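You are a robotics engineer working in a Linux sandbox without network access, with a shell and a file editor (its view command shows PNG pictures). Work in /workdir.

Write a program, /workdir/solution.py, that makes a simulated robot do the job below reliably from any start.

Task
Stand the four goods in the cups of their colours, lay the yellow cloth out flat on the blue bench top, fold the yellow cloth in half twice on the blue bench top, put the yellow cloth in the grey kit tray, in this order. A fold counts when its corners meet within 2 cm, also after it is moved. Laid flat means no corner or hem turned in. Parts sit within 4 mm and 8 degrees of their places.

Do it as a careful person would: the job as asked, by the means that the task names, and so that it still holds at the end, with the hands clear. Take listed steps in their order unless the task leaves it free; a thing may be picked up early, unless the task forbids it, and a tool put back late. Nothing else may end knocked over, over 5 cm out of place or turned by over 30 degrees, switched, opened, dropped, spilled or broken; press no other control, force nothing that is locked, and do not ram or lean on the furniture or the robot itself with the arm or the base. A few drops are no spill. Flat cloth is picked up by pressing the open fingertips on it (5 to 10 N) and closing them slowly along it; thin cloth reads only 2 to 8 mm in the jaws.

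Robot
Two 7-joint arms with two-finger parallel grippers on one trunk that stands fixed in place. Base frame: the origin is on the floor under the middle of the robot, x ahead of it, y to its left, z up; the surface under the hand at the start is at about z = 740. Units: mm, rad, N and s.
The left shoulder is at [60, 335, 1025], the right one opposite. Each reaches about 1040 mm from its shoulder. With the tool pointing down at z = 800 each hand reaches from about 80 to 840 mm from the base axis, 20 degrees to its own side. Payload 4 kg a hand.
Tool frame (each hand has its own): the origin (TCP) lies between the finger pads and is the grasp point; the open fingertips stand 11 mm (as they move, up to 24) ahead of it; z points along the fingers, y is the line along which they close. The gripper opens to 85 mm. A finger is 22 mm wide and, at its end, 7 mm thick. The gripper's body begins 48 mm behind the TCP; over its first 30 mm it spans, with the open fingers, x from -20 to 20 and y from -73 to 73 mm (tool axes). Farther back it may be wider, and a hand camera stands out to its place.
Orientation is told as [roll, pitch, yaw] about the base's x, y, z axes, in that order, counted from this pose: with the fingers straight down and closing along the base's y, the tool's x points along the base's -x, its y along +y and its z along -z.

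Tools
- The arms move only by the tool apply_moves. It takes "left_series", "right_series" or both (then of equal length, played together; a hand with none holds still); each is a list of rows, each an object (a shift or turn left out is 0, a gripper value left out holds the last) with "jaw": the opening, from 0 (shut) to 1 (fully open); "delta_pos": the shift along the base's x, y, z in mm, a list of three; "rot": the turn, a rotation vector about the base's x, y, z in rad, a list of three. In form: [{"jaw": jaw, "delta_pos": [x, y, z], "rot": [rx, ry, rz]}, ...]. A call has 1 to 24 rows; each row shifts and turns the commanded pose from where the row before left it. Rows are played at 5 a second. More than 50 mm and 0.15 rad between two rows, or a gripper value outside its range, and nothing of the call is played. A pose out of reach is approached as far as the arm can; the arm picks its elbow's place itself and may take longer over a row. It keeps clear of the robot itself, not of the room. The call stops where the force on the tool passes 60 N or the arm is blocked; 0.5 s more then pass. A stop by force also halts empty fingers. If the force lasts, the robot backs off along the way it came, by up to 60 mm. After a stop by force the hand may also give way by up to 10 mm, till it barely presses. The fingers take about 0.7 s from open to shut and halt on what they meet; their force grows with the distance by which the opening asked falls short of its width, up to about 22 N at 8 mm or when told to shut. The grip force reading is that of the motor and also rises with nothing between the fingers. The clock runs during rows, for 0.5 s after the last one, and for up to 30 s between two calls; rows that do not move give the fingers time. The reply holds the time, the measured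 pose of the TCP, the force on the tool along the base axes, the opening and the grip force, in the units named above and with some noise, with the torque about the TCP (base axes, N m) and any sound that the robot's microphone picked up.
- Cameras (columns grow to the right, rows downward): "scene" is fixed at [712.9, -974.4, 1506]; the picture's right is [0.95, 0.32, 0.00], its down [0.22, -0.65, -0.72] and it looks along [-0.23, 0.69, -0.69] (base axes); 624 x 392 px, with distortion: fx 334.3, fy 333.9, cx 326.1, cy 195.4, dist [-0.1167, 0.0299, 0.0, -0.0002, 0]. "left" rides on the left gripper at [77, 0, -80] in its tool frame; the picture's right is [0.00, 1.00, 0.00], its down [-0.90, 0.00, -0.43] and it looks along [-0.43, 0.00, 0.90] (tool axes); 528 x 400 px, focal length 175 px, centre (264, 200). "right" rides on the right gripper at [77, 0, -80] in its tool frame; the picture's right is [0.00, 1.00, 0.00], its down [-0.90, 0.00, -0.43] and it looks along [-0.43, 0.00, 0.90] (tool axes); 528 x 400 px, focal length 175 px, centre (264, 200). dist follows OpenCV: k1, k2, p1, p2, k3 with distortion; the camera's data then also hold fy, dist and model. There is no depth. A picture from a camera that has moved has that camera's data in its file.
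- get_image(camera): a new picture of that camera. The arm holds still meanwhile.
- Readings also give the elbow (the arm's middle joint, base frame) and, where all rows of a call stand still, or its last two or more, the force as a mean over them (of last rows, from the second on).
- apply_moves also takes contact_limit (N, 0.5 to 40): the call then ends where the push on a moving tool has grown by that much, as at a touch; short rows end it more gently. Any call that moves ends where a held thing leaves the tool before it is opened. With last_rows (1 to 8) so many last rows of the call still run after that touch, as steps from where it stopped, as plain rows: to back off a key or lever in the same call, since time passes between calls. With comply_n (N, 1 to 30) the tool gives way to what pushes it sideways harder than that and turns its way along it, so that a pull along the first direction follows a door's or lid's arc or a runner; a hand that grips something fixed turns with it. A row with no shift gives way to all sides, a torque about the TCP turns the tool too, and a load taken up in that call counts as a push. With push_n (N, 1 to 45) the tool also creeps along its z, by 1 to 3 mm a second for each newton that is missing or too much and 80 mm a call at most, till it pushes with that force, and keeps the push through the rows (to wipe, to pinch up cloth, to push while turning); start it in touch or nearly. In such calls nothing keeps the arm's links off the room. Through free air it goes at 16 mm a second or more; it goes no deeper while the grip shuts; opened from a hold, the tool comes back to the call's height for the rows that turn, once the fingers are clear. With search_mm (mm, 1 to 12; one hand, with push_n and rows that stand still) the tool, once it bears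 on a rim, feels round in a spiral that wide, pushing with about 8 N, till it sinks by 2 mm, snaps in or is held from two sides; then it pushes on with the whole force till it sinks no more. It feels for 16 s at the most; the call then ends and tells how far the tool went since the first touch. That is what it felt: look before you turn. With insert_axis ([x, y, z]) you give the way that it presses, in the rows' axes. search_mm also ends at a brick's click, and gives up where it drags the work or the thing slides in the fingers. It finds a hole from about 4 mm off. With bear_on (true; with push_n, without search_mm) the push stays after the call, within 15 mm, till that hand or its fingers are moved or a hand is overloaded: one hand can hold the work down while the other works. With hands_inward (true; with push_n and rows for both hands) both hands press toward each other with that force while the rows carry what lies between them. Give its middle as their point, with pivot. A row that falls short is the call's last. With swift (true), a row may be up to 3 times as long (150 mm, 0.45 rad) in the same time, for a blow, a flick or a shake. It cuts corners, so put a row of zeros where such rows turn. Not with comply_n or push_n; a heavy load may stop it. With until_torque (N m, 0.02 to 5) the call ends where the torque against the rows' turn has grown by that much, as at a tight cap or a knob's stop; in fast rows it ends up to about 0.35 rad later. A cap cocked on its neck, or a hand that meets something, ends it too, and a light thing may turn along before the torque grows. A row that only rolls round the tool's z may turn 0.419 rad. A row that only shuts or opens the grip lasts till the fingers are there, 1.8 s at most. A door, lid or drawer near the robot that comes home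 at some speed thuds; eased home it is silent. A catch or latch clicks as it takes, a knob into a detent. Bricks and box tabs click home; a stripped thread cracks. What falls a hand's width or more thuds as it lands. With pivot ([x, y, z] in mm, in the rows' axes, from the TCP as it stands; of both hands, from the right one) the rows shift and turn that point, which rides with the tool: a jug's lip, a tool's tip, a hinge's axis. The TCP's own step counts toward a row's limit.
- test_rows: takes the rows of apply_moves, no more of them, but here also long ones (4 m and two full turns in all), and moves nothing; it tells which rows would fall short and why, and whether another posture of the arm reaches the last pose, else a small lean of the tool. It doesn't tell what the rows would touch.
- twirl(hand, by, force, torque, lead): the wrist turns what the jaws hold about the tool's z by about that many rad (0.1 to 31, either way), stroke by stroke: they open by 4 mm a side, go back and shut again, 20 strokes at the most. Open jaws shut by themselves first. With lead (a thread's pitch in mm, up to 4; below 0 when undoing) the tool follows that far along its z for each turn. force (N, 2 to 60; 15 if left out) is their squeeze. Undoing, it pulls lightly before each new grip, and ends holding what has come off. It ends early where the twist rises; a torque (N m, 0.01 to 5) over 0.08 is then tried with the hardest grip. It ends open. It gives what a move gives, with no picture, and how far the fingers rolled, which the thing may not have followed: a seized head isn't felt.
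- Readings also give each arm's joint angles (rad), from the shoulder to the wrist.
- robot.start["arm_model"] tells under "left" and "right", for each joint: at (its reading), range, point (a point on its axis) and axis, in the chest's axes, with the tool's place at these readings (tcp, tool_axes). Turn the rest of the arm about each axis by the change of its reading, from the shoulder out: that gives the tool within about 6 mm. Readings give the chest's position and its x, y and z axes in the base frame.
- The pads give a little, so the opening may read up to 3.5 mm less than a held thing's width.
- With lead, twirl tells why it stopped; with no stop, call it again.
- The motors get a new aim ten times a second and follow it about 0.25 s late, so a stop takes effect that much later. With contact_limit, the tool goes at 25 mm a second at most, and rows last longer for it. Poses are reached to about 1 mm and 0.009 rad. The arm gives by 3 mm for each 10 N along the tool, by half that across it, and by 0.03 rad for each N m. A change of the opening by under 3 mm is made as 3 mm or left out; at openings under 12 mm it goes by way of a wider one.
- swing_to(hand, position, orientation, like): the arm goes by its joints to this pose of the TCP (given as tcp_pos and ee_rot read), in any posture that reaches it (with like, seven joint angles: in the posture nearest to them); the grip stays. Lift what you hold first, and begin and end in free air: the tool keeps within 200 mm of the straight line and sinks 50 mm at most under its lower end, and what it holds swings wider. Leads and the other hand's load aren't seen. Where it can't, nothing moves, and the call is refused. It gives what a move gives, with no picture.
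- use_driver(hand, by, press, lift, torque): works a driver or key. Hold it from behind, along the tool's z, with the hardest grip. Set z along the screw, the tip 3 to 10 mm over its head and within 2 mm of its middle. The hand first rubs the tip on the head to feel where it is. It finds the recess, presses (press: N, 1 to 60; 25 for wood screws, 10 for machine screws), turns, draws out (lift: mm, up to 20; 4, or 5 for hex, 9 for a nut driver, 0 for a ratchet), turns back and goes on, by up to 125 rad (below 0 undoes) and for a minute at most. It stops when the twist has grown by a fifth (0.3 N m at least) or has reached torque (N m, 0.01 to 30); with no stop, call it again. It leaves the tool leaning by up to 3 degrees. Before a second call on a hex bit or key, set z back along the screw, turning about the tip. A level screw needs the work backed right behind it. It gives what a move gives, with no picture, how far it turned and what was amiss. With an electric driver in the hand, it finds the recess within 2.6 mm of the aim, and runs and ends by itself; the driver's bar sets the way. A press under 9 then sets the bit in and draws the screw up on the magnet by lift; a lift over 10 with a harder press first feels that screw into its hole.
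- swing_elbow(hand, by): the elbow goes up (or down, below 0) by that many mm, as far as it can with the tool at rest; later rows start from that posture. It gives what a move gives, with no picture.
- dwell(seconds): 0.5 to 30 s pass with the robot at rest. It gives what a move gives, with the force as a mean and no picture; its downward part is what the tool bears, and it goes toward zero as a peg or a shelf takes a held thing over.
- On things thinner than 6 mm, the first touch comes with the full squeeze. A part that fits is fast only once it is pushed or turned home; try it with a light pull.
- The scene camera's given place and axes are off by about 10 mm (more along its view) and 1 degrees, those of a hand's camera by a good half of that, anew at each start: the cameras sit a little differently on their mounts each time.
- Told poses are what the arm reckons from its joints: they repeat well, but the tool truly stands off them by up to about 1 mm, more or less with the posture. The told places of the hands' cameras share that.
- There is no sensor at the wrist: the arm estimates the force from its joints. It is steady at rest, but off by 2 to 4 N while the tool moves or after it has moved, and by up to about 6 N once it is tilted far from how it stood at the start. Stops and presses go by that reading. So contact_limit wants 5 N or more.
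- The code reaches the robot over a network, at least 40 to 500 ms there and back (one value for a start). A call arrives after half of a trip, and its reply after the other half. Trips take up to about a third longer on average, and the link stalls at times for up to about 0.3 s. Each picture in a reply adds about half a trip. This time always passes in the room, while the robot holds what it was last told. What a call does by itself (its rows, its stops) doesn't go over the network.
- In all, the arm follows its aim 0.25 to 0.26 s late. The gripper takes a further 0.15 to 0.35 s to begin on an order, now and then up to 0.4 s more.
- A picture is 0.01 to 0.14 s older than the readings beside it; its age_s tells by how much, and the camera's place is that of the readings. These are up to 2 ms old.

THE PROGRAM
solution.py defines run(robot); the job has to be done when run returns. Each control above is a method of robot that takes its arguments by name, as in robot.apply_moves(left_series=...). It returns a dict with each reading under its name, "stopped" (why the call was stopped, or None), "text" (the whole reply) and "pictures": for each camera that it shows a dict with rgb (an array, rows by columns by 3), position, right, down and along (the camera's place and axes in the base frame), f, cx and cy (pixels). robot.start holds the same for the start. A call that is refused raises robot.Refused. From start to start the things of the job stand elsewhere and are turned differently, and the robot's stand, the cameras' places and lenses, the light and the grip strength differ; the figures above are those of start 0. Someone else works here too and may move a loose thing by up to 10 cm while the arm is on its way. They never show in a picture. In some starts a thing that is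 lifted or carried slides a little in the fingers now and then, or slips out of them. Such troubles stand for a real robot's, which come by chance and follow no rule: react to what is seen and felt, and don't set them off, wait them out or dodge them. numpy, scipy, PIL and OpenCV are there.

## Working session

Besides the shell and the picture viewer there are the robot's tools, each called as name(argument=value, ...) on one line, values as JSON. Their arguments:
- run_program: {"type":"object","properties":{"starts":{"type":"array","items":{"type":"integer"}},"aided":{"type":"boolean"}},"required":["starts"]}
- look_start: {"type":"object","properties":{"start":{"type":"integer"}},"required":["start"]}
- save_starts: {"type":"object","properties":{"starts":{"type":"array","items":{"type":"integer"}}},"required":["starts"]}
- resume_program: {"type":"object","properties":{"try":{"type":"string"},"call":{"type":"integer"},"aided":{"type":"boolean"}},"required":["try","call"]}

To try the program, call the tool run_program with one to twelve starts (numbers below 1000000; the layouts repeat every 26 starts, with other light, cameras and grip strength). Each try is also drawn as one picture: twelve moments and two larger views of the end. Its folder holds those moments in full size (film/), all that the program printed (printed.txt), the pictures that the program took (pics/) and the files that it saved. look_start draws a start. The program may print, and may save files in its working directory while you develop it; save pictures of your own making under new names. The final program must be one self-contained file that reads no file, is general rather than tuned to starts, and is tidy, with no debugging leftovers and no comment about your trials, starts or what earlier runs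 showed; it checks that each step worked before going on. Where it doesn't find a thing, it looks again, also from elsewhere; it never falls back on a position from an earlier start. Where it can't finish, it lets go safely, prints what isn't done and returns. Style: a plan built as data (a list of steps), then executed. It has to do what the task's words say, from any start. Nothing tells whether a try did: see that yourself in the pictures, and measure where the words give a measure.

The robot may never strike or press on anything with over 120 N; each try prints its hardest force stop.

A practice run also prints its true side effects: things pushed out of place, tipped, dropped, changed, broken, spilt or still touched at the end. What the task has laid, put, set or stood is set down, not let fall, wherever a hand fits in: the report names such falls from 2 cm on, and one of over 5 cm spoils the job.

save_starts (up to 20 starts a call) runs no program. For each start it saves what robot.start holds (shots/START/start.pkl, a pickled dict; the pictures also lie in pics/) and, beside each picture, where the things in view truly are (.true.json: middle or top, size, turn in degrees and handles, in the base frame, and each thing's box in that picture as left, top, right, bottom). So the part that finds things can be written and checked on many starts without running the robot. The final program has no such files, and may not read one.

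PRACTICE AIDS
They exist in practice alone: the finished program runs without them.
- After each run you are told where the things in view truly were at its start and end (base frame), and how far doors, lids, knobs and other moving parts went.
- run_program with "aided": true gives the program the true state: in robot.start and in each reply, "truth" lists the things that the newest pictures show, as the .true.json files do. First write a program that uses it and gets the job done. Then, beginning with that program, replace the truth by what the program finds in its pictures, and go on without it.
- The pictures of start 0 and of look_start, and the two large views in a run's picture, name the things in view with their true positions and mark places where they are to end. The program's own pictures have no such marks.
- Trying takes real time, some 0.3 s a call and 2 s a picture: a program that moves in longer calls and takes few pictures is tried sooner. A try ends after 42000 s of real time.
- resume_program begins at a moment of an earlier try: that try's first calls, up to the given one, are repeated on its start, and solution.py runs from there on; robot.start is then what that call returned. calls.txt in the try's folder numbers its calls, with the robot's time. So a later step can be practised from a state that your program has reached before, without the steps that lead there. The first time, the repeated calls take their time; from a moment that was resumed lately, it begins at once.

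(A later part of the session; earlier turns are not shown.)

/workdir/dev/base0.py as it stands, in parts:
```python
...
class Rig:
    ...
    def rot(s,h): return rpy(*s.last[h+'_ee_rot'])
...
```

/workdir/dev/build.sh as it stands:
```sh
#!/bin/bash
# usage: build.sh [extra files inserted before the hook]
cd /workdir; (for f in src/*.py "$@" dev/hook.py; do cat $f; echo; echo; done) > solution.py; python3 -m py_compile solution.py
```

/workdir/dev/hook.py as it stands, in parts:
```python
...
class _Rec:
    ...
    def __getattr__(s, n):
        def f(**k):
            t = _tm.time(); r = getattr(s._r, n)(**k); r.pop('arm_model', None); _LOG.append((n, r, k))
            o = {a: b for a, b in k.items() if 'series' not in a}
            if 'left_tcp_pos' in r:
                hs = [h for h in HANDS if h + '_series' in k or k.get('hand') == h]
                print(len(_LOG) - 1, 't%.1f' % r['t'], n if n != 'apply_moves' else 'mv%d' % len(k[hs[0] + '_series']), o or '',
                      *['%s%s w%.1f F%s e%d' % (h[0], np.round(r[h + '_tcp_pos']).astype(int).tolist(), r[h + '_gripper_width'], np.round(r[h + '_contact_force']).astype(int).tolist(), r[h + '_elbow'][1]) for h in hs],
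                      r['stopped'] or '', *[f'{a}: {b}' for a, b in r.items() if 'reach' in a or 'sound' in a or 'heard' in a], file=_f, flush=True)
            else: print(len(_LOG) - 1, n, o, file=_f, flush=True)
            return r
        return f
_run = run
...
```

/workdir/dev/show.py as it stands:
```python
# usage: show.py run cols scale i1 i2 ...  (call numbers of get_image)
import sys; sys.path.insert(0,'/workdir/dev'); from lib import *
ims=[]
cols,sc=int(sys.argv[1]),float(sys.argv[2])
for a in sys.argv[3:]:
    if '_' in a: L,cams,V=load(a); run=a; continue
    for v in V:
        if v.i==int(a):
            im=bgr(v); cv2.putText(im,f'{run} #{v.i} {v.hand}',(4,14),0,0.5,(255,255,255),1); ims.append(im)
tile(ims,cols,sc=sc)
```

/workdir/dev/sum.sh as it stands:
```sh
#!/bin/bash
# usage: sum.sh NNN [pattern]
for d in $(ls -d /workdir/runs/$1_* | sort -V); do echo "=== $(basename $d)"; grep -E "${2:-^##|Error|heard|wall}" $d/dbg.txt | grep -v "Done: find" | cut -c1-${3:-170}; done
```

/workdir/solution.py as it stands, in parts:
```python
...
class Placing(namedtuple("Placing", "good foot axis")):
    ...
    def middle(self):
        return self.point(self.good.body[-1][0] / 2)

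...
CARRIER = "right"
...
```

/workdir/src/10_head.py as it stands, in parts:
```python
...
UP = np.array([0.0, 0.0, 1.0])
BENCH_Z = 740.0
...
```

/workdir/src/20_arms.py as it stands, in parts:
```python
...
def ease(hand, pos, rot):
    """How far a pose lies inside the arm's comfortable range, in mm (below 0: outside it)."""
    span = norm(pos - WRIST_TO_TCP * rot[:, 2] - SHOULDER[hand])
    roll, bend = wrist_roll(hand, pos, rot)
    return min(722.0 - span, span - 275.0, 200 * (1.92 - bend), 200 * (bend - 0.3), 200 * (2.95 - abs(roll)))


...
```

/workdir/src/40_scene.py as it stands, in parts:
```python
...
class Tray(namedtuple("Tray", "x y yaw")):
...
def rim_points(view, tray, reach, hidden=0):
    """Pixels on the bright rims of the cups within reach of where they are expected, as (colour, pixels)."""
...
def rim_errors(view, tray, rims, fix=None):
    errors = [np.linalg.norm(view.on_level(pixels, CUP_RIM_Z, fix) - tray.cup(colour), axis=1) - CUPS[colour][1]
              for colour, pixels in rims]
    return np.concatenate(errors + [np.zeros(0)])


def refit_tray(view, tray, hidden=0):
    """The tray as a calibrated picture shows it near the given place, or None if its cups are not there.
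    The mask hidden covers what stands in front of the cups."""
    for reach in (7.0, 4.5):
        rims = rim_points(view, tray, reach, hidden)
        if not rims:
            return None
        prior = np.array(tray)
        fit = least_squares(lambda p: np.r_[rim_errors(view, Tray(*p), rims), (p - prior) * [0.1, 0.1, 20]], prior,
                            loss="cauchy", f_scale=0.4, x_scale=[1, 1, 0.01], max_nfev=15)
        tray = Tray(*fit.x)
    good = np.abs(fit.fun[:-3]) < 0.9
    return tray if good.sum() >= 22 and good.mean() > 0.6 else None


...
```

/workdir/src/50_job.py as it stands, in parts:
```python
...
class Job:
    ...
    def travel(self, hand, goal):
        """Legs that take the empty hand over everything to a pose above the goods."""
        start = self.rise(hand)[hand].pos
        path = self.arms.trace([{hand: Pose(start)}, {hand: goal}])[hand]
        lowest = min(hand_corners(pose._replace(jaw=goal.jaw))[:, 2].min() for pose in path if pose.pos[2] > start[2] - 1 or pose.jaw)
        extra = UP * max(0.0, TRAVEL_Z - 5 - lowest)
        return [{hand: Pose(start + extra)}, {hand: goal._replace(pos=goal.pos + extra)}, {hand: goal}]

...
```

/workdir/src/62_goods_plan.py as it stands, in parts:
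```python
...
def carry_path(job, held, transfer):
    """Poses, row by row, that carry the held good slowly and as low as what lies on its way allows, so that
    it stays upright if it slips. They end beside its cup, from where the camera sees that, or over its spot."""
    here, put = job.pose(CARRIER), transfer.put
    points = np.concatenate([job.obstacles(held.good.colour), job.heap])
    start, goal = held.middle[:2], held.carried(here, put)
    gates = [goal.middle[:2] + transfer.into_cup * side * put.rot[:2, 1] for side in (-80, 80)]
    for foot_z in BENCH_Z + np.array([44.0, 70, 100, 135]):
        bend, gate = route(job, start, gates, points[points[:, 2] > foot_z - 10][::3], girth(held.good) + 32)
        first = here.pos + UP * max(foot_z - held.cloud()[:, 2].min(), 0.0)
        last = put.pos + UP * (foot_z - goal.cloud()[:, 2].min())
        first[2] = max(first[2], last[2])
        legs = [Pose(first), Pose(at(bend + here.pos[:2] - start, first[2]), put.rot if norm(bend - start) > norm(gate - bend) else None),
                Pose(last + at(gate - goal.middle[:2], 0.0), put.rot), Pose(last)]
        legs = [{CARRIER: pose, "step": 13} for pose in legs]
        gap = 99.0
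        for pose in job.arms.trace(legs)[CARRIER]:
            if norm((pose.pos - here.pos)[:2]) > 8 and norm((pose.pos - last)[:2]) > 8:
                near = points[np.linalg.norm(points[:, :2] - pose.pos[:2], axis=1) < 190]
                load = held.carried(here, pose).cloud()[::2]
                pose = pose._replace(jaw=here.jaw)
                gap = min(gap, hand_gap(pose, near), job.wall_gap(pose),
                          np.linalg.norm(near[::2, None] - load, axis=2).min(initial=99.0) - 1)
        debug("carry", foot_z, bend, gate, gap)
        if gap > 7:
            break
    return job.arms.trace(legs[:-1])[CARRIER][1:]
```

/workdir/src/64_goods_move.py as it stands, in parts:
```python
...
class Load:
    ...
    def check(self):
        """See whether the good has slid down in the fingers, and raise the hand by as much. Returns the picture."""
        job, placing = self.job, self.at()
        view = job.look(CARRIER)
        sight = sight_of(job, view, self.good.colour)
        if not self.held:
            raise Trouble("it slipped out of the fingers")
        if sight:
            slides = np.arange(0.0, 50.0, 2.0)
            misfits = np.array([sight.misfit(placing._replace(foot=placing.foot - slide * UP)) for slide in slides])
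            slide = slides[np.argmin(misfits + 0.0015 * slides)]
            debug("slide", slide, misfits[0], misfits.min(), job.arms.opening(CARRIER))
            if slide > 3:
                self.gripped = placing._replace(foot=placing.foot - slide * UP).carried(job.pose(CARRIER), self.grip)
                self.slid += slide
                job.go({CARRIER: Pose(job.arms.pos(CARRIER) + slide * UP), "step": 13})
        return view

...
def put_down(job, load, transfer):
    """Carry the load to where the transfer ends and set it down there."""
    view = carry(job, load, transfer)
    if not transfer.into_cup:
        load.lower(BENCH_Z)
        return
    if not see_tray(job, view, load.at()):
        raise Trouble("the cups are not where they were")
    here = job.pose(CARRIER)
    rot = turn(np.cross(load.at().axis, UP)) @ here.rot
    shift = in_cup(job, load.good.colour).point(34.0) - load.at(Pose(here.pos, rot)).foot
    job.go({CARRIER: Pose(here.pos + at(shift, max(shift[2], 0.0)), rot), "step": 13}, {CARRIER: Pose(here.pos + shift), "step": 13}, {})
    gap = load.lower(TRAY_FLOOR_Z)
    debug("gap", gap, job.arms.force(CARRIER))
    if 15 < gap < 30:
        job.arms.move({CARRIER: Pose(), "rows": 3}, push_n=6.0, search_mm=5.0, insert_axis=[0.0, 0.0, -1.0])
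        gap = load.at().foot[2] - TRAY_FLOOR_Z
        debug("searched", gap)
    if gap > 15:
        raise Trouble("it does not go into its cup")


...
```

```bash
cd /workdir && sed -i 's/ or pose.jaw)$/ or pose.jaw is not None)/' src/50_job.py && python3 - <<'EOF'
p='dev/hook.py'; s=open(p).read()
s=s.replace("            return r\n        return f","            if r.get('t', 0) > globals().get('_LIMIT', 1e9): raise RuntimeError('dev time limit')\n            return r\n        return f")
open(p,'w').write(s)
EOF
echo "_LIMIT = 330" > dev/lim.py; dev/build.sh dev/lim.py
```

```text
(no output)
```

run_program(starts=[2,3,7,8,11,12,13,14], aided=true)

```text
start 2: the program ran to its end; ended at 192 s after 114 calls; force stops 0; side effects: none; picture: runs/009_start2/film.png
truly, at the start (base frame, mm): teal spray bottle middle [706.0, -3.0, 794.0], turned -160.0 degrees; orange keyboard brush middle [465.0, -101.0, 779.0], turned 68.0 degrees; red air blower middle [715.0, -242.0, 796.0], turned 25.0 degrees; purple swab tube middle [556.0, -35.0, 786.0], turned 19.0 degrees; yellow cloth middle [611.0, 158.0, 766.0], its own corners [[584.0, 125.0, 741.0], [682.0, 102.0, 741.0], [579.0, 91.0, 774.0], [604.0, 272.0, 742.0]], 19% lying open; blue bench top top [605.0, -5.0, 740.0], turned -90.0 degrees; grey kit tray top [479.0, -295.0, 744.0], turned -90.0 degrees; grey kit tray middle [515.0, -295.0, 755.0], turned -90.0 degrees
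truly, at the end (base frame, mm): teal spray bottle middle [621.0, -217.0, 798.0], turned 26.0 degrees; orange keyboard brush middle [620.0, -266.0, 783.0], turned 45.0 degrees; red air blower middle [622.0, -319.0, 800.0], turned -137.0 degrees; purple swab tube middle [621.0, -376.0, 790.0], turned 69.0 degrees; yellow cloth middle [611.0, 158.0, 766.0], its own corners [[584.0, 125.0, 741.0], [682.0, 102.0, 741.0], [579.0, 91.0, 774.0], [604.0, 272.0, 742.0]], 19% lying open; blue bench top top [605.0, -5.0, 740.0], turned -90.0 degrees; grey kit tray top [479.0, -295.0, 744.0], turned -90.0 degrees; grey kit tray middle [515.0, -295.0, 755.0], turned -90.0 degrees

start 3: the program ran to its end; ended at 131 s after 73 calls; force stops 0; side effects: none; picture: runs/009_start3/film.png
truly, at the start (base frame, mm): teal spray bottle middle [714.0, -79.0, 794.0], turned 163.0 degrees; orange keyboard brush middle [592.0, -41.0, 779.0], turned 65.0 degrees; red air blower middle [823.0, -162.0, 796.0], turned 114.0 degrees; purple swab tube middle [428.0, -155.0, 786.0], turned -10.0 degrees; yellow cloth middle [603.0, 101.0, 760.0], its own corners [[558.0, 76.0, 741.0], [634.0, 20.0, 741.0], [564.0, 50.0, 765.0], [645.0, 255.0, 742.0]], 24% lying open; blue bench top top [655.0, -55.0, 740.0], turned -90.0 degrees; grey kit tray top [529.0, -345.0, 744.0], turned -90.0 degrees; grey kit tray middle [565.0, -345.0, 755.0], turned -90.0 degrees
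truly, at the end (base frame, mm): teal spray bottle middle [671.0, -266.0, 798.0], turned -13.0 degrees; orange keyboard brush middle [672.0, -317.0, 783.0], turned 38.0 degrees; red air blower middle [672.0, -369.0, 800.0], turned -5.0 degrees; purple swab tube middle [672.0, -426.0, 790.0], turned -46.0 degrees; yellow cloth middle [603.0, 101.0, 760.0], its own corners [[558.0, 76.0, 741.0], [634.0, 20.0, 741.0], [564.0, 50.0, 765.0], [645.0, 255.0, 742.0]], 24% lying open; blue bench top top [655.0, -55.0, 740.0], turned -90.0 degrees; grey kit tray top [529.0, -345.0, 744.0], turned -90.0 degrees; grey kit tray middle [565.0, -345.0, 755.0], turned -90.0 degrees

start 7: the program ran to its end; ended at 332 s after 181 calls; force stops 0; side effects: none; picture: runs/009_start7/film.png
truly, at the start (base frame, mm): teal spray bottle middle [861.0, -47.0, 794.0], turned 50.0 degrees; orange keyboard brush middle [562.0, 117.0, 779.0], turned 131.0 degrees; red air blower middle [713.0, 16.0, 796.0], turned 170.0 degrees; purple swab tube middle [619.0, 79.0, 786.0], turned -39.0 degrees; yellow cloth middle [659.0, 336.0, 764.0], its own corners [[606.0, 317.0, 741.0], [676.0, 259.0, 741.0], [599.0, 291.0, 755.0], [711.0, 452.0, 741.0]], 19% lying open; blue bench top top [705.0, 95.0, 740.0], turned -90.0 degrees; grey kit tray top [579.0, -195.0, 744.0], turned -90.0 degrees; grey kit tray middle [615.0, -195.0, 755.0], turned -90.0 degrees
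truly, at the end (base frame, mm): teal spray bottle middle [865.0, -49.0, 794.0], turned 51.0 degrees; orange keyboard brush middle [721.0, -166.0, 783.0], turned 103.0 degrees; red air blower middle [713.0, 16.0, 796.0], turned 170.0 degrees; purple swab tube middle [720.0, -277.0, 790.0], turned -82.0 degrees; yellow cloth middle [659.0, 336.0, 764.0], its own corners [[606.0, 317.0, 741.0], [676.0, 259.0, 741.0], [599.0, 291.0, 755.0], [711.0, 452.0, 741.0]], 19% lying open; blue bench top top [705.0, 95.0, 740.0], turned -90.0 degrees; grey kit tray top [579.0, -195.0, 744.0], turned -90.0 degrees; grey kit tray middle [615.0, -195.0, 755.0], turned -90.0 degrees
CRASH

start 8: the program ran to its end; ended at 128 s after 73 calls; force stops 0; side effects: none; picture: runs/009_start8/film.png
truly, at the start (base frame, mm): teal spray bottle middle [716.0, -56.0, 794.0], turned 64.0 degrees; orange keyboard brush middle [436.0, -91.0, 779.0], turned 45.0 degrees; red air blower middle [586.0, -94.0, 796.0], turned 13.0 degrees; purple swab tube middle [507.0, -74.0, 786.0], turned -93.0 degrees; yellow cloth middle [658.0, 193.0, 761.0], its own corners [[617.0, 186.0, 741.0], [704.0, 122.0, 741.0], [680.0, 87.0, 785.0], [694.0, 327.0, 742.0]], 22% lying open; blue bench top top [655.0, -5.0, 740.0], turned -90.0 degrees; grey kit tray top [529.0, -295.0, 744.0], turned -90.0 degrees; grey kit tray middle [565.0, -295.0, 755.0], turned -90.0 degrees
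truly, at the end (base frame, mm): teal spray bottle middle [671.0, -218.0, 798.0], turned -108.0 degrees; orange keyboard brush middle [671.0, -268.0, 783.0], turned -2.0 degrees; red air blower middle [672.0, -319.0, 800.0], turned 1.0 degrees; purple swab tube middle [671.0, -376.0, 790.0], turned -129.0 degrees; yellow cloth middle [658.0, 193.0, 761.0], its own corners [[617.0, 186.0, 741.0], [704.0, 122.0, 741.0], [680.0, 87.0, 785.0], [694.0, 327.0, 742.0]], 22% lying open; blue bench top top [655.0, -5.0, 740.0], turned -90.0 degrees; grey kit tray top [529.0, -295.0, 744.0], turned -90.0 degrees; grey kit tray middle [565.0, -295.0, 755.0], turned -90.0 degrees

start 11: the program ran to its end; ended at 257 s after 123 calls; force stops 0; side effects: none; picture: runs/009_start11/film.png
truly, at the start (base frame, mm): teal spray bottle middle [747.0, -89.0, 794.0], turned -22.0 degrees; orange keyboard brush middle [711.0, 30.0, 779.0], turned -175.0 degrees; red air blower middle [868.0, -184.0, 796.0], turned -43.0 degrees; purple swab tube middle [563.0, 39.0, 786.0], turned -96.0 degrees; yellow cloth middle [687.0, 147.0, 763.0], its own corners [[636.0, 131.0, 741.0], [686.0, 51.0, 741.0], [615.0, 101.0, 763.0], [767.0, 224.0, 741.0]], 18% lying open; blue bench top top [705.0, -5.0, 740.0], turned -90.0 degrees; grey kit tray top [579.0, -295.0, 744.0], turned -90.0 degrees; grey kit tray middle [615.0, -295.0, 755.0], turned -90.0 degrees
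truly, at the end (base frame, mm): teal spray bottle middle [721.0, -215.0, 798.0], turned -58.0 degrees; orange keyboard brush middle [721.0, -266.0, 783.0], turned -153.0 degrees; red air blower middle [721.0, -320.0, 800.0], turned -75.0 degrees; purple swab tube middle [721.0, -377.0, 790.0], turned -137.0 degrees; yellow cloth middle [687.0, 147.0, 763.0], its own corners [[636.0, 131.0, 741.0], [686.0, 51.0, 741.0], [615.0, 101.0, 763.0], [767.0, 224.0, 741.0]], 18% lying open; blue bench top top [705.0, -5.0, 740.0], turned -90.0 degrees; grey kit tray top [579.0, -295.0, 744.0], turned -90.0 degrees; grey kit tray middle [615.0, -295.0, 755.0], turned -90.0 degrees

start 12: the program ran to its end; ended at 133 s after 72 calls; force stops 0; side effects: none; picture: runs/009_start12/film.png
truly, at the start (base frame, mm): teal spray bottle middle [655.0, 109.0, 794.0], turned -40.0 degrees; orange keyboard brush middle [593.0, -32.0, 779.0], turned 96.0 degrees; red air blower middle [764.0, -57.0, 796.0], turned 41.0 degrees; purple swab tube middle [395.0, -7.0, 786.0], turned 70.0 degrees; yellow cloth middle [595.0, 271.0, 760.0], its own corners [[552.0, 288.0, 741.0], [593.0, 195.0, 741.0], [553.0, 233.0, 779.0], [686.0, 379.0, 744.0]], 22% lying open; blue bench top top [605.0, 95.0, 740.0], turned -90.0 degrees; grey kit tray top [479.0, -195.0, 744.0], turned -90.0 degrees; grey kit tray middle [515.0, -195.0, 755.0], turned -90.0 degrees
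truly, at the end (base frame, mm): teal spray bottle middle [620.0, -117.0, 798.0], turned 146.0 degrees; orange keyboard brush middle [621.0, -166.0, 783.0], turned 83.0 degrees; red air blower middle [621.0, -218.0, 800.0], turned 84.0 degrees; purple swab tube middle [621.0, -277.0, 790.0], turned 20.0 degrees; yellow cloth middle [595.0, 271.0, 760.0], its own corners [[552.0, 288.0, 741.0], [593.0, 195.0, 741.0], [553.0, 233.0, 779.0], [686.0, 379.0, 744.0]], 22% lying open; blue bench top top [605.0, 95.0, 740.0], turned -90.0 degrees; grey kit tray top [479.0, -195.0, 744.0], turned -90.0 degrees; grey kit tray middle [515.0, -195.0, 755.0], turned -90.0 degrees

start 13: the program ran to its end; ended at 118 s after 72 calls; force stops 0; side effects: none; picture: runs/009_start13/film.png
truly, at the start (base frame, mm): teal spray bottle middle [686.0, -132.0, 794.0], turned 143.0 degrees; orange keyboard brush middle [529.0, -163.0, 779.0], turned -151.0 degrees; red air blower middle [427.0, -151.0, 796.0], turned 132.0 degrees; purple swab tube middle [617.0, -141.0, 786.0], turned 125.0 degrees; yellow cloth middle [583.0, 131.0, 760.0], its own corners [[540.0, 103.0, 741.0], [613.0, 41.0, 741.0], [538.0, 77.0, 781.0], [644.0, 225.0, 744.0]], 21% lying open; blue bench top top [655.0, -55.0, 740.0], turned -90.0 degrees; grey kit tray top [529.0, -345.0, 744.0], turned -90.0 degrees; grey kit tray middle [565.0, -345.0, 755.0], turned -90.0 degrees
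truly, at the end (base frame, mm): teal spray bottle middle [671.0, -265.0, 798.0], turned 131.0 degrees; orange keyboard brush middle [671.0, -316.0, 783.0], turned -158.0 degrees; red air blower middle [671.0, -368.0, 800.0], turned -104.0 degrees; purple swab tube middle [672.0, -427.0, 790.0], turned 63.0 degrees; yellow cloth middle [583.0, 131.0, 760.0], its own corners [[540.0, 103.0, 741.0], [613.0, 41.0, 741.0], [538.0, 77.0, 781.0], [644.0, 225.0, 744.0]], 21% lying open; blue bench top top [655.0, -55.0, 740.0], turned -90.0 degrees; grey kit tray top [529.0, -345.0, 744.0], turned -90.0 degrees; grey kit tray middle [565.0, -345.0, 755.0], turned -90.0 degrees

start 14: the program ran to its end; ended at 130 s after 73 calls; force stops 0; side effects: none; picture: runs/009_start14/film.png
truly, at the start (base frame, mm): teal spray bottle middle [811.0, -53.0, 794.0], turned 133.0 degrees; orange keyboard brush middle [524.0, -102.0, 779.0], turned 43.0 degrees; red air blower middle [426.0, 30.0, 796.0], turned -60.0 degrees; purple swab tube middle [660.0, -46.0, 786.0], turned 167.0 degrees; yellow cloth middle [527.0, 192.0, 759.0], its own corners [[497.0, 177.0, 741.0], [581.0, 122.0, 741.0], [487.0, 145.0, 772.0], [559.0, 321.0, 744.0]], 22% lying open; blue bench top top [655.0, -5.0, 740.0], turned -90.0 degrees; grey kit tray top [529.0, -295.0, 744.0], turned -90.0 degrees; grey kit tray middle [565.0, -295.0, 755.0], turned -90.0 degrees
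truly, at the end (base frame, mm): teal spray bottle middle [671.0, -216.0, 798.0], turned -3.0 degrees; orange keyboard brush middle [671.0, -266.0, 783.0], turned 24.0 degrees; red air blower middle [671.0, -320.0, 800.0], turned 84.0 degrees; purple swab tube middle [672.0, -377.0, 790.0], turned 138.0 degrees; yellow cloth middle [527.0, 192.0, 759.0], its own corners [[497.0, 177.0, 741.0], [581.0, 122.0, 741.0], [487.0, 145.0, 772.0], [559.0, 321.0, 744.0]], 22% lying open; blue bench top top [655.0, -5.0, 740.0], turned -90.0 degrees; grey kit tray top [529.0, -295.0, 744.0], turned -90.0 degrees; grey kit tray middle [565.0, -295.0, 755.0], turned -90.0 degrees
```

```bash
cd /workdir && dev/sum.sh 009 "^##|Error|heard|wall|searched|examined|slide [1-9]" 150
```

```text
=== 009_start2
    slide 48.00 0.50 0.00 28.10
    slide 4.00 0.03 0.01 28.10
    slide 2.00 0.01 0.00 32.40
    examined [ 602.95 -336.82  768.37] [-0.26 -0.93  0.24]
## Done: stand the four goods in their cups.
wall 231 cpu 10
=== 009_start3
## Done: stand the four goods in their cups.
wall 173 cpu 7
=== 009_start7
    slide 2.00 0.01 0.00 31.60
    slide 4.00 0.01 0.00 32.50
## The spray bottle needs another try: the cups are not where they were.
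    slide 2.00 0.01 0.00 32.50
## The spray bottle needs another try: the cups are not where they were.
    slide 2.00 0.01 0.00 32.50
    slide 2.00 0.01 0.01 32.50
## The spray bottle needs another try: the cups are not where they were.
    slide 2.00 0.02 0.02 32.50
## The spray bottle needs another try: the cups are not where they were.
    slide 4.00 0.02 0.01 32.50
## The spray bottle needs another try: the cups are not where they were.
    slide 2.00 0.01 0.00 32.50
## The spray bottle needs another try: the cups are not where they were.
## The spray bottle needs another try: the cups are not where they were.
    slide 4.00 0.02 0.01 32.50
## The spray bottle needs another try: the cups are not where they were.
    if r.get('t', 0) > globals().get('_LIMIT', 1e9): raise RuntimeError('dev time limit')
RuntimeError: dev time limit
wall 374 cpu 13
=== 009_start8
    slide 4.00 0.07 0.01 23.20
    slide 4.00 0.01 0.00 32.50
    slide 2.00 0.01 0.00 40.00
## Done: stand the four goods in their cups.
wall 167 cpu 7
=== 009_start11
    slide 2.00 0.01 0.01 24.40
## The spray bottle needs another try: stopped in row 9 (right hand): the held thing left the tool; the commanded pose is now the measured one.
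    examined [ 721.88 -160.39  758.22] [-0.25  0.97 -0.01]
    slide 2.00 0.02 0.00 31.60
## The air blower needs another try: stopped in row 5 (right hand): the held thing left the tool; the commanded pose is now the measured one.
## Done: stand the four goods in their cups.
wall 275 cpu 11
=== 009_start12
    slide 2.00 0.01 0.00 31.90
    slide 2.00 0.02 0.01 38.40
## Done: stand the four goods in their cups.
wall 172 cpu 7
=== 009_start13
    slide 2.00 0.01 0.00 30.40
    slide 2.00 0.02 0.02 32.40
    slide 2.00 0.02 0.01 32.40
## Done: stand the four goods in their cups.
wall 158 cpu 7
=== 009_start14
    slide 2.00 0.02 0.00 29.60
## Done: stand the four goods in their cups.
wall 168 cpu 7
```

```bash
cd /workdir && grep -n -B12 -A3 -m1 "spray bottle needs" runs/009_start7/dbg.txt | cut -c1-170; grep -A22 "slide 48" runs/009_start2/dbg.txt | cut -c1-150;  i=$(grep -B4 -m1 "spray bottle needs" runs/009_start7/dbg.txt | grep get_image | tail -1| cut -d' ' -f1); j=$(grep -B5 -m1 "examined" runs/009_start2/dbg.txt | grep get_image | cut -d' ' -f1 | tr '\n' ' '); python3 dev/show.py 4 0.8 009_start7 $i 009_start2 $j
```

```text
72-    seen [861.17 -48.02 740.  ] 0.01
73-49 t82.0 mv4  r[863, -48, 802] w32.5 F[1, -1, 2] e-281 
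74-    held [862.56 -48.16 740.  ] 32.50
75-    carry 784.00 [862.49 -48.1 ] [ 800.66 -114.29] 13.57
76-50 t85.2 mv12  r[797, -105, 845] w32.5 F[2, 0, 0] e-336 
77-51 get_image {'camera': 'right'}
78-    slide 0.00 0.00 0.00 32.50
79-52 t86.5 mv2  r[777, -115, 846] w32.5 F[3, 0, 0] e-345 
80-53 get_image {'camera': 'right'}
81-    slide 4.00 0.01 0.00 32.50
82-54 t87.8 mv1  r[778, -115, 850] w32.5 F[2, 0, 1] e-345 
83-    tray None [ 614.73 -196.01    0.  ]
84:## The spray bottle needs another try: the cups are not where they were.
85-55 t92.2 mv18  r[864, -48, 863] w32.5 F[1, -2, 2] e-283 
86-56 t95.8 mv13 {'contact_limit': 6.0} r[863, -48, 802] w32.5 F[2, -2, 2] e-288 stopped in row 13 (right hand): the force on the tool changed by as much as was asked; th
87-57 t98.3 mv5  r[863, -48, 801] w58.0 F[1, -2, 3] e-287 
    slide 48.00 0.50 0.00 28.10
35 t52.8 mv4  r[549, -149, 886] w28.1 F[-1, -2, -2] e-323 
36 t57.1 mv19  r[542, -379, 886] w28.1 F[0, -1, 2] e-429 
37 get_image {'camera': 'right'}
    slide 4.00 0.03 0.01 28.10
38 t58.1 mv1  r[542, -379, 890] w28.1 F[1, 0, -2] e-429 
    tray [ 514.  -293.6    0. ] [ 514.48 -293.83    0.  ]
39 t60.5 mv9  r[620, -375, 884] w28.1 F[1, 0, 2] e-424 
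40 t62.4 mv8 {'contact_limit': 6.0} r[620, -375, 862] w28.1 F[-1, -1, 3] e-427 stopped in row 6 (right hand): the force on the tool changed by as much
41 t63.5 mv4 {'contact_limit': 6.0} r[620, -375, 862] w28.1 F[-1, -2, 2] e-427 stopped in row 3 (right hand): the force on the tool changed by as much
    gap 11.09 [-1.1 -1.5  1.9]
42 t65.4 mv5  r[620, -375, 862] w36.8 F[-1, -1, 2] e-427 
43 t66.4 mv2  r[620, -375, 898] w36.8 F[0, 0, 1] e-423 
    plan teal [704.8   -0.01 740.  ] [0. 0. 1.] True 2.10 [704.8   -0.01 802.  ] [-0.13  0.63 -0.76] -1.37 -4.44
44 t69.9 mv12  r[675, 11, 895] w57.5 F[-2, -1, 2] e-163 
45 get_image {'camera': 'right'}
    seen [705.    -2.77 740.  ] 0.01
46 t72.0 mv7  r[705, -2, 897] w57.5 F[-1, 1, 0] e-322 
47 get_image {'camera': 'right'}
    seen [705.24  -3.6  740.  ] 0.00
48 t73.9 mv6  r[705, -3, 802] w57.5 F[-2, 1, 1] e-332 
49 get_image {'camera': 'right'}
    seen [704.83  -3.61 740.  ] 0.02
```

View /workdir/view/a.png

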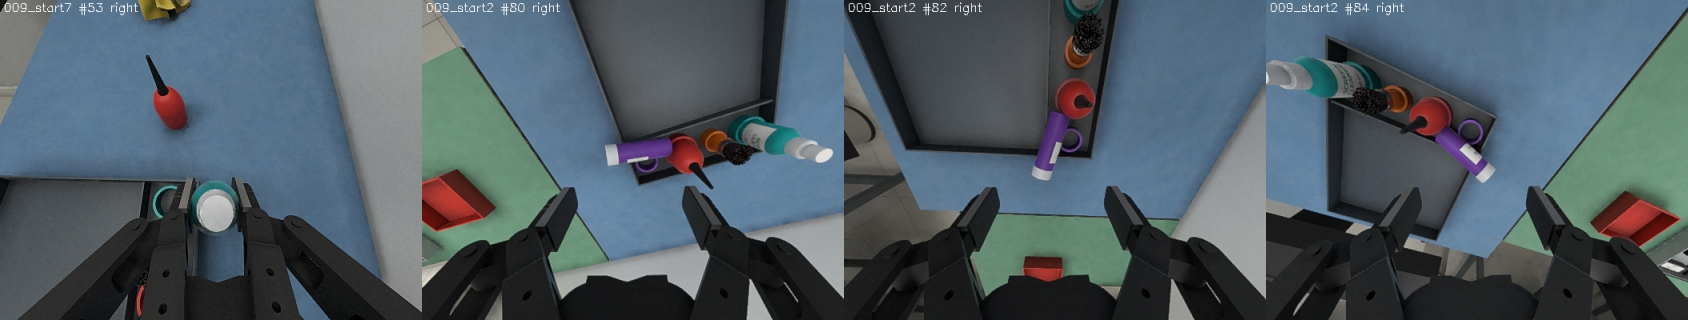

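```bash
cd /workdir
python3 - <<'EOF'
p='src/62_goods_plan.py'; s=open(p).read()
s=s.replace('''    gates = [goal.middle[:2] + transfer.into_cup * side * put.rot[:2, 1] for side in (-80, 80)]
''','''    sides = sorted((transfer.into_cup * side * put.rot[:, 1] for side in (-80, 80)),
                   key=lambda side: -ease(CARRIER, put.pos + side + 45 * UP, put.rot))
    gates = [(goal.middle + side)[:2] for side in sides[:1 + (ease(CARRIER, put.pos + sides[1] + 45 * UP, put.rot) > -6)]]
''')
open(p,'w').write(s)
p='src/40_scene.py'; s=open(p).read()
s=s.replace('''    for reach in (7.0, 4.5):
        rims = rim_points(view, tray, reach, hidden)
        if not rims:
            return None
        prior = np.array(tray)
        fit = least_squares(lambda p: np.r_[rim_errors(view, Tray(*p), rims), (p - prior) * [0.1, 0.1, 20]], prior,
                            loss="cauchy", f_scale=0.4, x_scale=[1, 1, 0.01], max_nfev=15)
        tray = Tray(*fit.x)
    good = np.abs(fit.fun[:-3]) < 0.9
    return tray if good.sum() >= 22 and good.mean() > 0.6 else None
''','''    fitted = tray
    for reach in (7.0, 4.5):
        rims = rim_points(view, fitted, reach, hidden)
        prior = np.array(fitted)
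        fitted = Tray(*least_squares(lambda p: np.r_[rim_errors(view, Tray(*p), rims), (p - prior) * [0.1, 0.1, 20]], prior,
                                     loss="cauchy", f_scale=0.4, x_scale=[1, 1, 0.01], max_nfev=15).x)
    # A short piece of rim is too little for a new fit, but can confirm the old one.
    for candidate, tolerance, least in ((fitted, 0.9, 22), (tray, 1.6, 12)):
        good = np.abs(rim_errors(view, candidate, rims)) < tolerance
        if good.sum() >= least and good.mean() > 0.6:
            return candidate
    return None
''')
open(p,'w').write(s)
p='src/64_goods_move.py'; s=open(p).read()
s=s.replace("slides = np.arange(0.0, 50.0, 2.0)","slides = np.arange(0.0, min(placing.foot[2] - BENCH_Z, 60.0), 2.0)")
s=s.replace("        if sight:\n            slides","        if sight and placing.foot[2] > BENCH_Z:\n            slides")
s=s.replace("if slide > 3:","if slide > 6:")
s=s.replace("if 15 < gap < 30:","if 7 < gap < 30:")
open(p,'w').write(s)
EOF
ls runs/004_start2; cat dev/base0.py | head -80; grep -h -i "own_corners\|corners" runs/004_start2/dbg.txt runs/004_start6/dbg.txt | head -30 | cut -c1-220
```

```text
calls.txt
film
film.png
log.pkl
pics
printed.txt
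solution.py
import numpy as np, cv2, pickle, time, json
from scipy.spatial.transform import Rotation as Rot
R0=np.diag([-1.,1.,-1.])
def rpy(r=0,p=0,y=0): return Rot.from_euler('xyz',[r,p,y]).as_matrix()@R0
_f=open('dbg.txt','w')
def P(*a): print(*a,file=_f,flush=True)
class Rig:
    def __init__(s,robot):
        s.r=robot; s.last=robot.start; s.log=[]; s.n=0
        s.log.append(('start',robot.start))
    def pos(s,h): return np.array(s.last[h+'_tcp_pos'],float)
    def rot(s,h): return rpy(*s.last[h+'_ee_rot'])
    def call(s,name,**k):
        t=time.time()
        r=getattr(s.r,name)(**k)
        if 'left_tcp_pos' in r: s.last=r
        s.log.append((name,r)); s.n+=1
        P(s.n,name,'t',r.get('t'),'real %.1f'%(time.time()-t),'stop',r.get('stopped'),*[(h[0],r.get(h+'_tcp_pos'),r.get(h+'_contact_force'),r.get(h+'_gripper_width')) for h in('left','right')],list(r.get('pictures',{})))
        return r
    def move(s,step=45,rstep=0.14,hold=0,opts={},**t):
        # t: hand=(pos,R,jaw)
        n=1;d={}
        for h,(p,R,j) in t.items():
            dp=np.zeros(3) if p is None else np.array(p,float)-s.pos(h)
            dr=np.zeros(3) if R is None else Rot.from_matrix(R@s.rot(h).T).as_rotvec()
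            d[h]=(dp,dr,j); n=max(n,int(np.ceil(np.linalg.norm(dp)/step)),int(np.ceil(np.linalg.norm(dr)/rstep)))
        ser={}
        for h,(dp,dr,j) in d.items():
            row={'delta_pos':list(dp/n),'rot':list(dr/n)}
            if j is not None: row['jaw']=j
            ser[h+'_series']=[row]*n+[{'delta_pos':[0,0,0]}]*hold
        return s.rows(ser,**opts)
    def rows(s,ser,**opts):
        n=len(next(iter(ser.values())))
        for i in range(0,n,24):
            r=s.call('apply_moves',**{k:v[i:i+24] for k,v in ser.items()},**opts)
            if r['stopped']: break
        return r
    def pic(s,c): return s.call('get_image',camera=c)
    def save(s): pickle.dump(s.log,open('log.pkl','wb'))
    def truth(s,name):
        for n,r in s.log[::-1]:
            for t in r.get('truth',[]) or []:
                if t['name']==name: return tgrep: runs/004_start2/dbg.txt: No such file or directory
grep: runs/004_start6/dbg.txt: No such file or directory
```

```bash
cd /workdir; ls; ls src dev; wc -l src/*.py; cat dev/build.sh dev/hook.py dev/lim.py
```

```text
__pycache__
dev
pics
runs
shots
solution.py
src
start0
view
dev:
base0.py
build.sh
cal0.py
cal1.py
col0.py
e_pic.pkl
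e_tcp.pkl
fix005.pkl
hook.py
lib.py
lim.py
mont.py
prof0.py
show.py
sum.sh
summ.py
t_cal.py
t_hover.py
t_loc.py
t_match.py
t_plan.py
t_prof.py
t_seat.py
t_slide.py
tile.py

src:
10_head.py
20_arms.py
30_views.py
40_scene.py
45_goods_seen.py
50_job.py
60_goods.py
62_goods_plan.py
64_goods_move.py
90_plan.py
   65 src/10_head.py
  136 src/20_arms.py
  124 src/30_views.py
  186 src/40_scene.py
  168 src/45_goods_seen.py
  167 src/50_job.py
  103 src/60_goods.py
  158 src/62_goods_plan.py
  184 src/64_goods_move.py
   18 src/90_plan.py
 1309 total
#!/bin/bash
# usage: build.sh [extra files inserted before the hook]
cd /workdir; (for f in src/*.py "$@" dev/hook.py; do cat $f; echo; echo; done) > solution.py; python3 -m py_compile solution.py
# ======== dev only
import pickle as _pk, time as _tm, traceback as _tb
np.set_printoptions(precision=2, suppress=True, linewidth=220)
_f = open('dbg.txt', 'w'); _LOG = []
def _fmt(x):
    if isinstance(x, (float, np.floating)): return '%.2f' % x
    if isinstance(x, (Tray, Bench)): return str(np.array(x))
    return str(x)
def debug(*a): print('   ', *map(_fmt, a), file=_f, flush=True)
def note(*a): print('##', *a, file=_f, flush=True)
class _Rec:
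    def __init__(s, r): s._r = r; s.start = r.start; s.Refused = r.Refused; _LOG.append(('start', r.start, {}))
    def __getattr__(s, n):
        def f(**k):
            t = _tm.time(); r = getattr(s._r, n)(**k); r.pop('arm_model', None); _LOG.append((n, r, k))
            o = {a: b for a, b in k.items() if 'series' not in a}
            if 'left_tcp_pos' in r:
                hs = [h for h in HANDS if h + '_series' in k or k.get('hand') == h]
                print(len(_LOG) - 1, 't%.1f' % r['t'], n if n != 'apply_moves' else 'mv%d' % len(k[hs[0] + '_series']), o or '',
                      *['%s%s w%.1f F%s e%d' % (h[0], np.round(r[h + '_tcp_pos']).astype(int).tolist(), r[h + '_gripper_width'], np.round(r[h + '_contact_force']).astype(int).tolist(), r[h + '_elbow'][1]) for h in hs],
                      r['stopped'] or '', *[f'{a}: {b}' for a, b in r.items() if 'reach' in a or 'sound' in a or 'heard' in a], file=_f, flush=True)
            else: print(len(_LOG) - 1, n, o, file=_f, flush=True)
            if r.get('t', 0) > globals().get('_LIMIT', 1e9): raise RuntimeError('dev time limit')
            return r
        return f
_run = run
def run(robot):
    t = _tm.time()
    try: _run(_Rec(robot))
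    except Exception: print(_tb.format_exc(), file=_f, flush=True); print('CRASH')
    finally:
        print('wall %.0f cpu %.0f' % (_tm.time() - t, _tm.process_time()), file=_f, flush=True)
        _pk.dump(_LOG, open('log.pkl', 'wb'))
_LIMIT = 330
```

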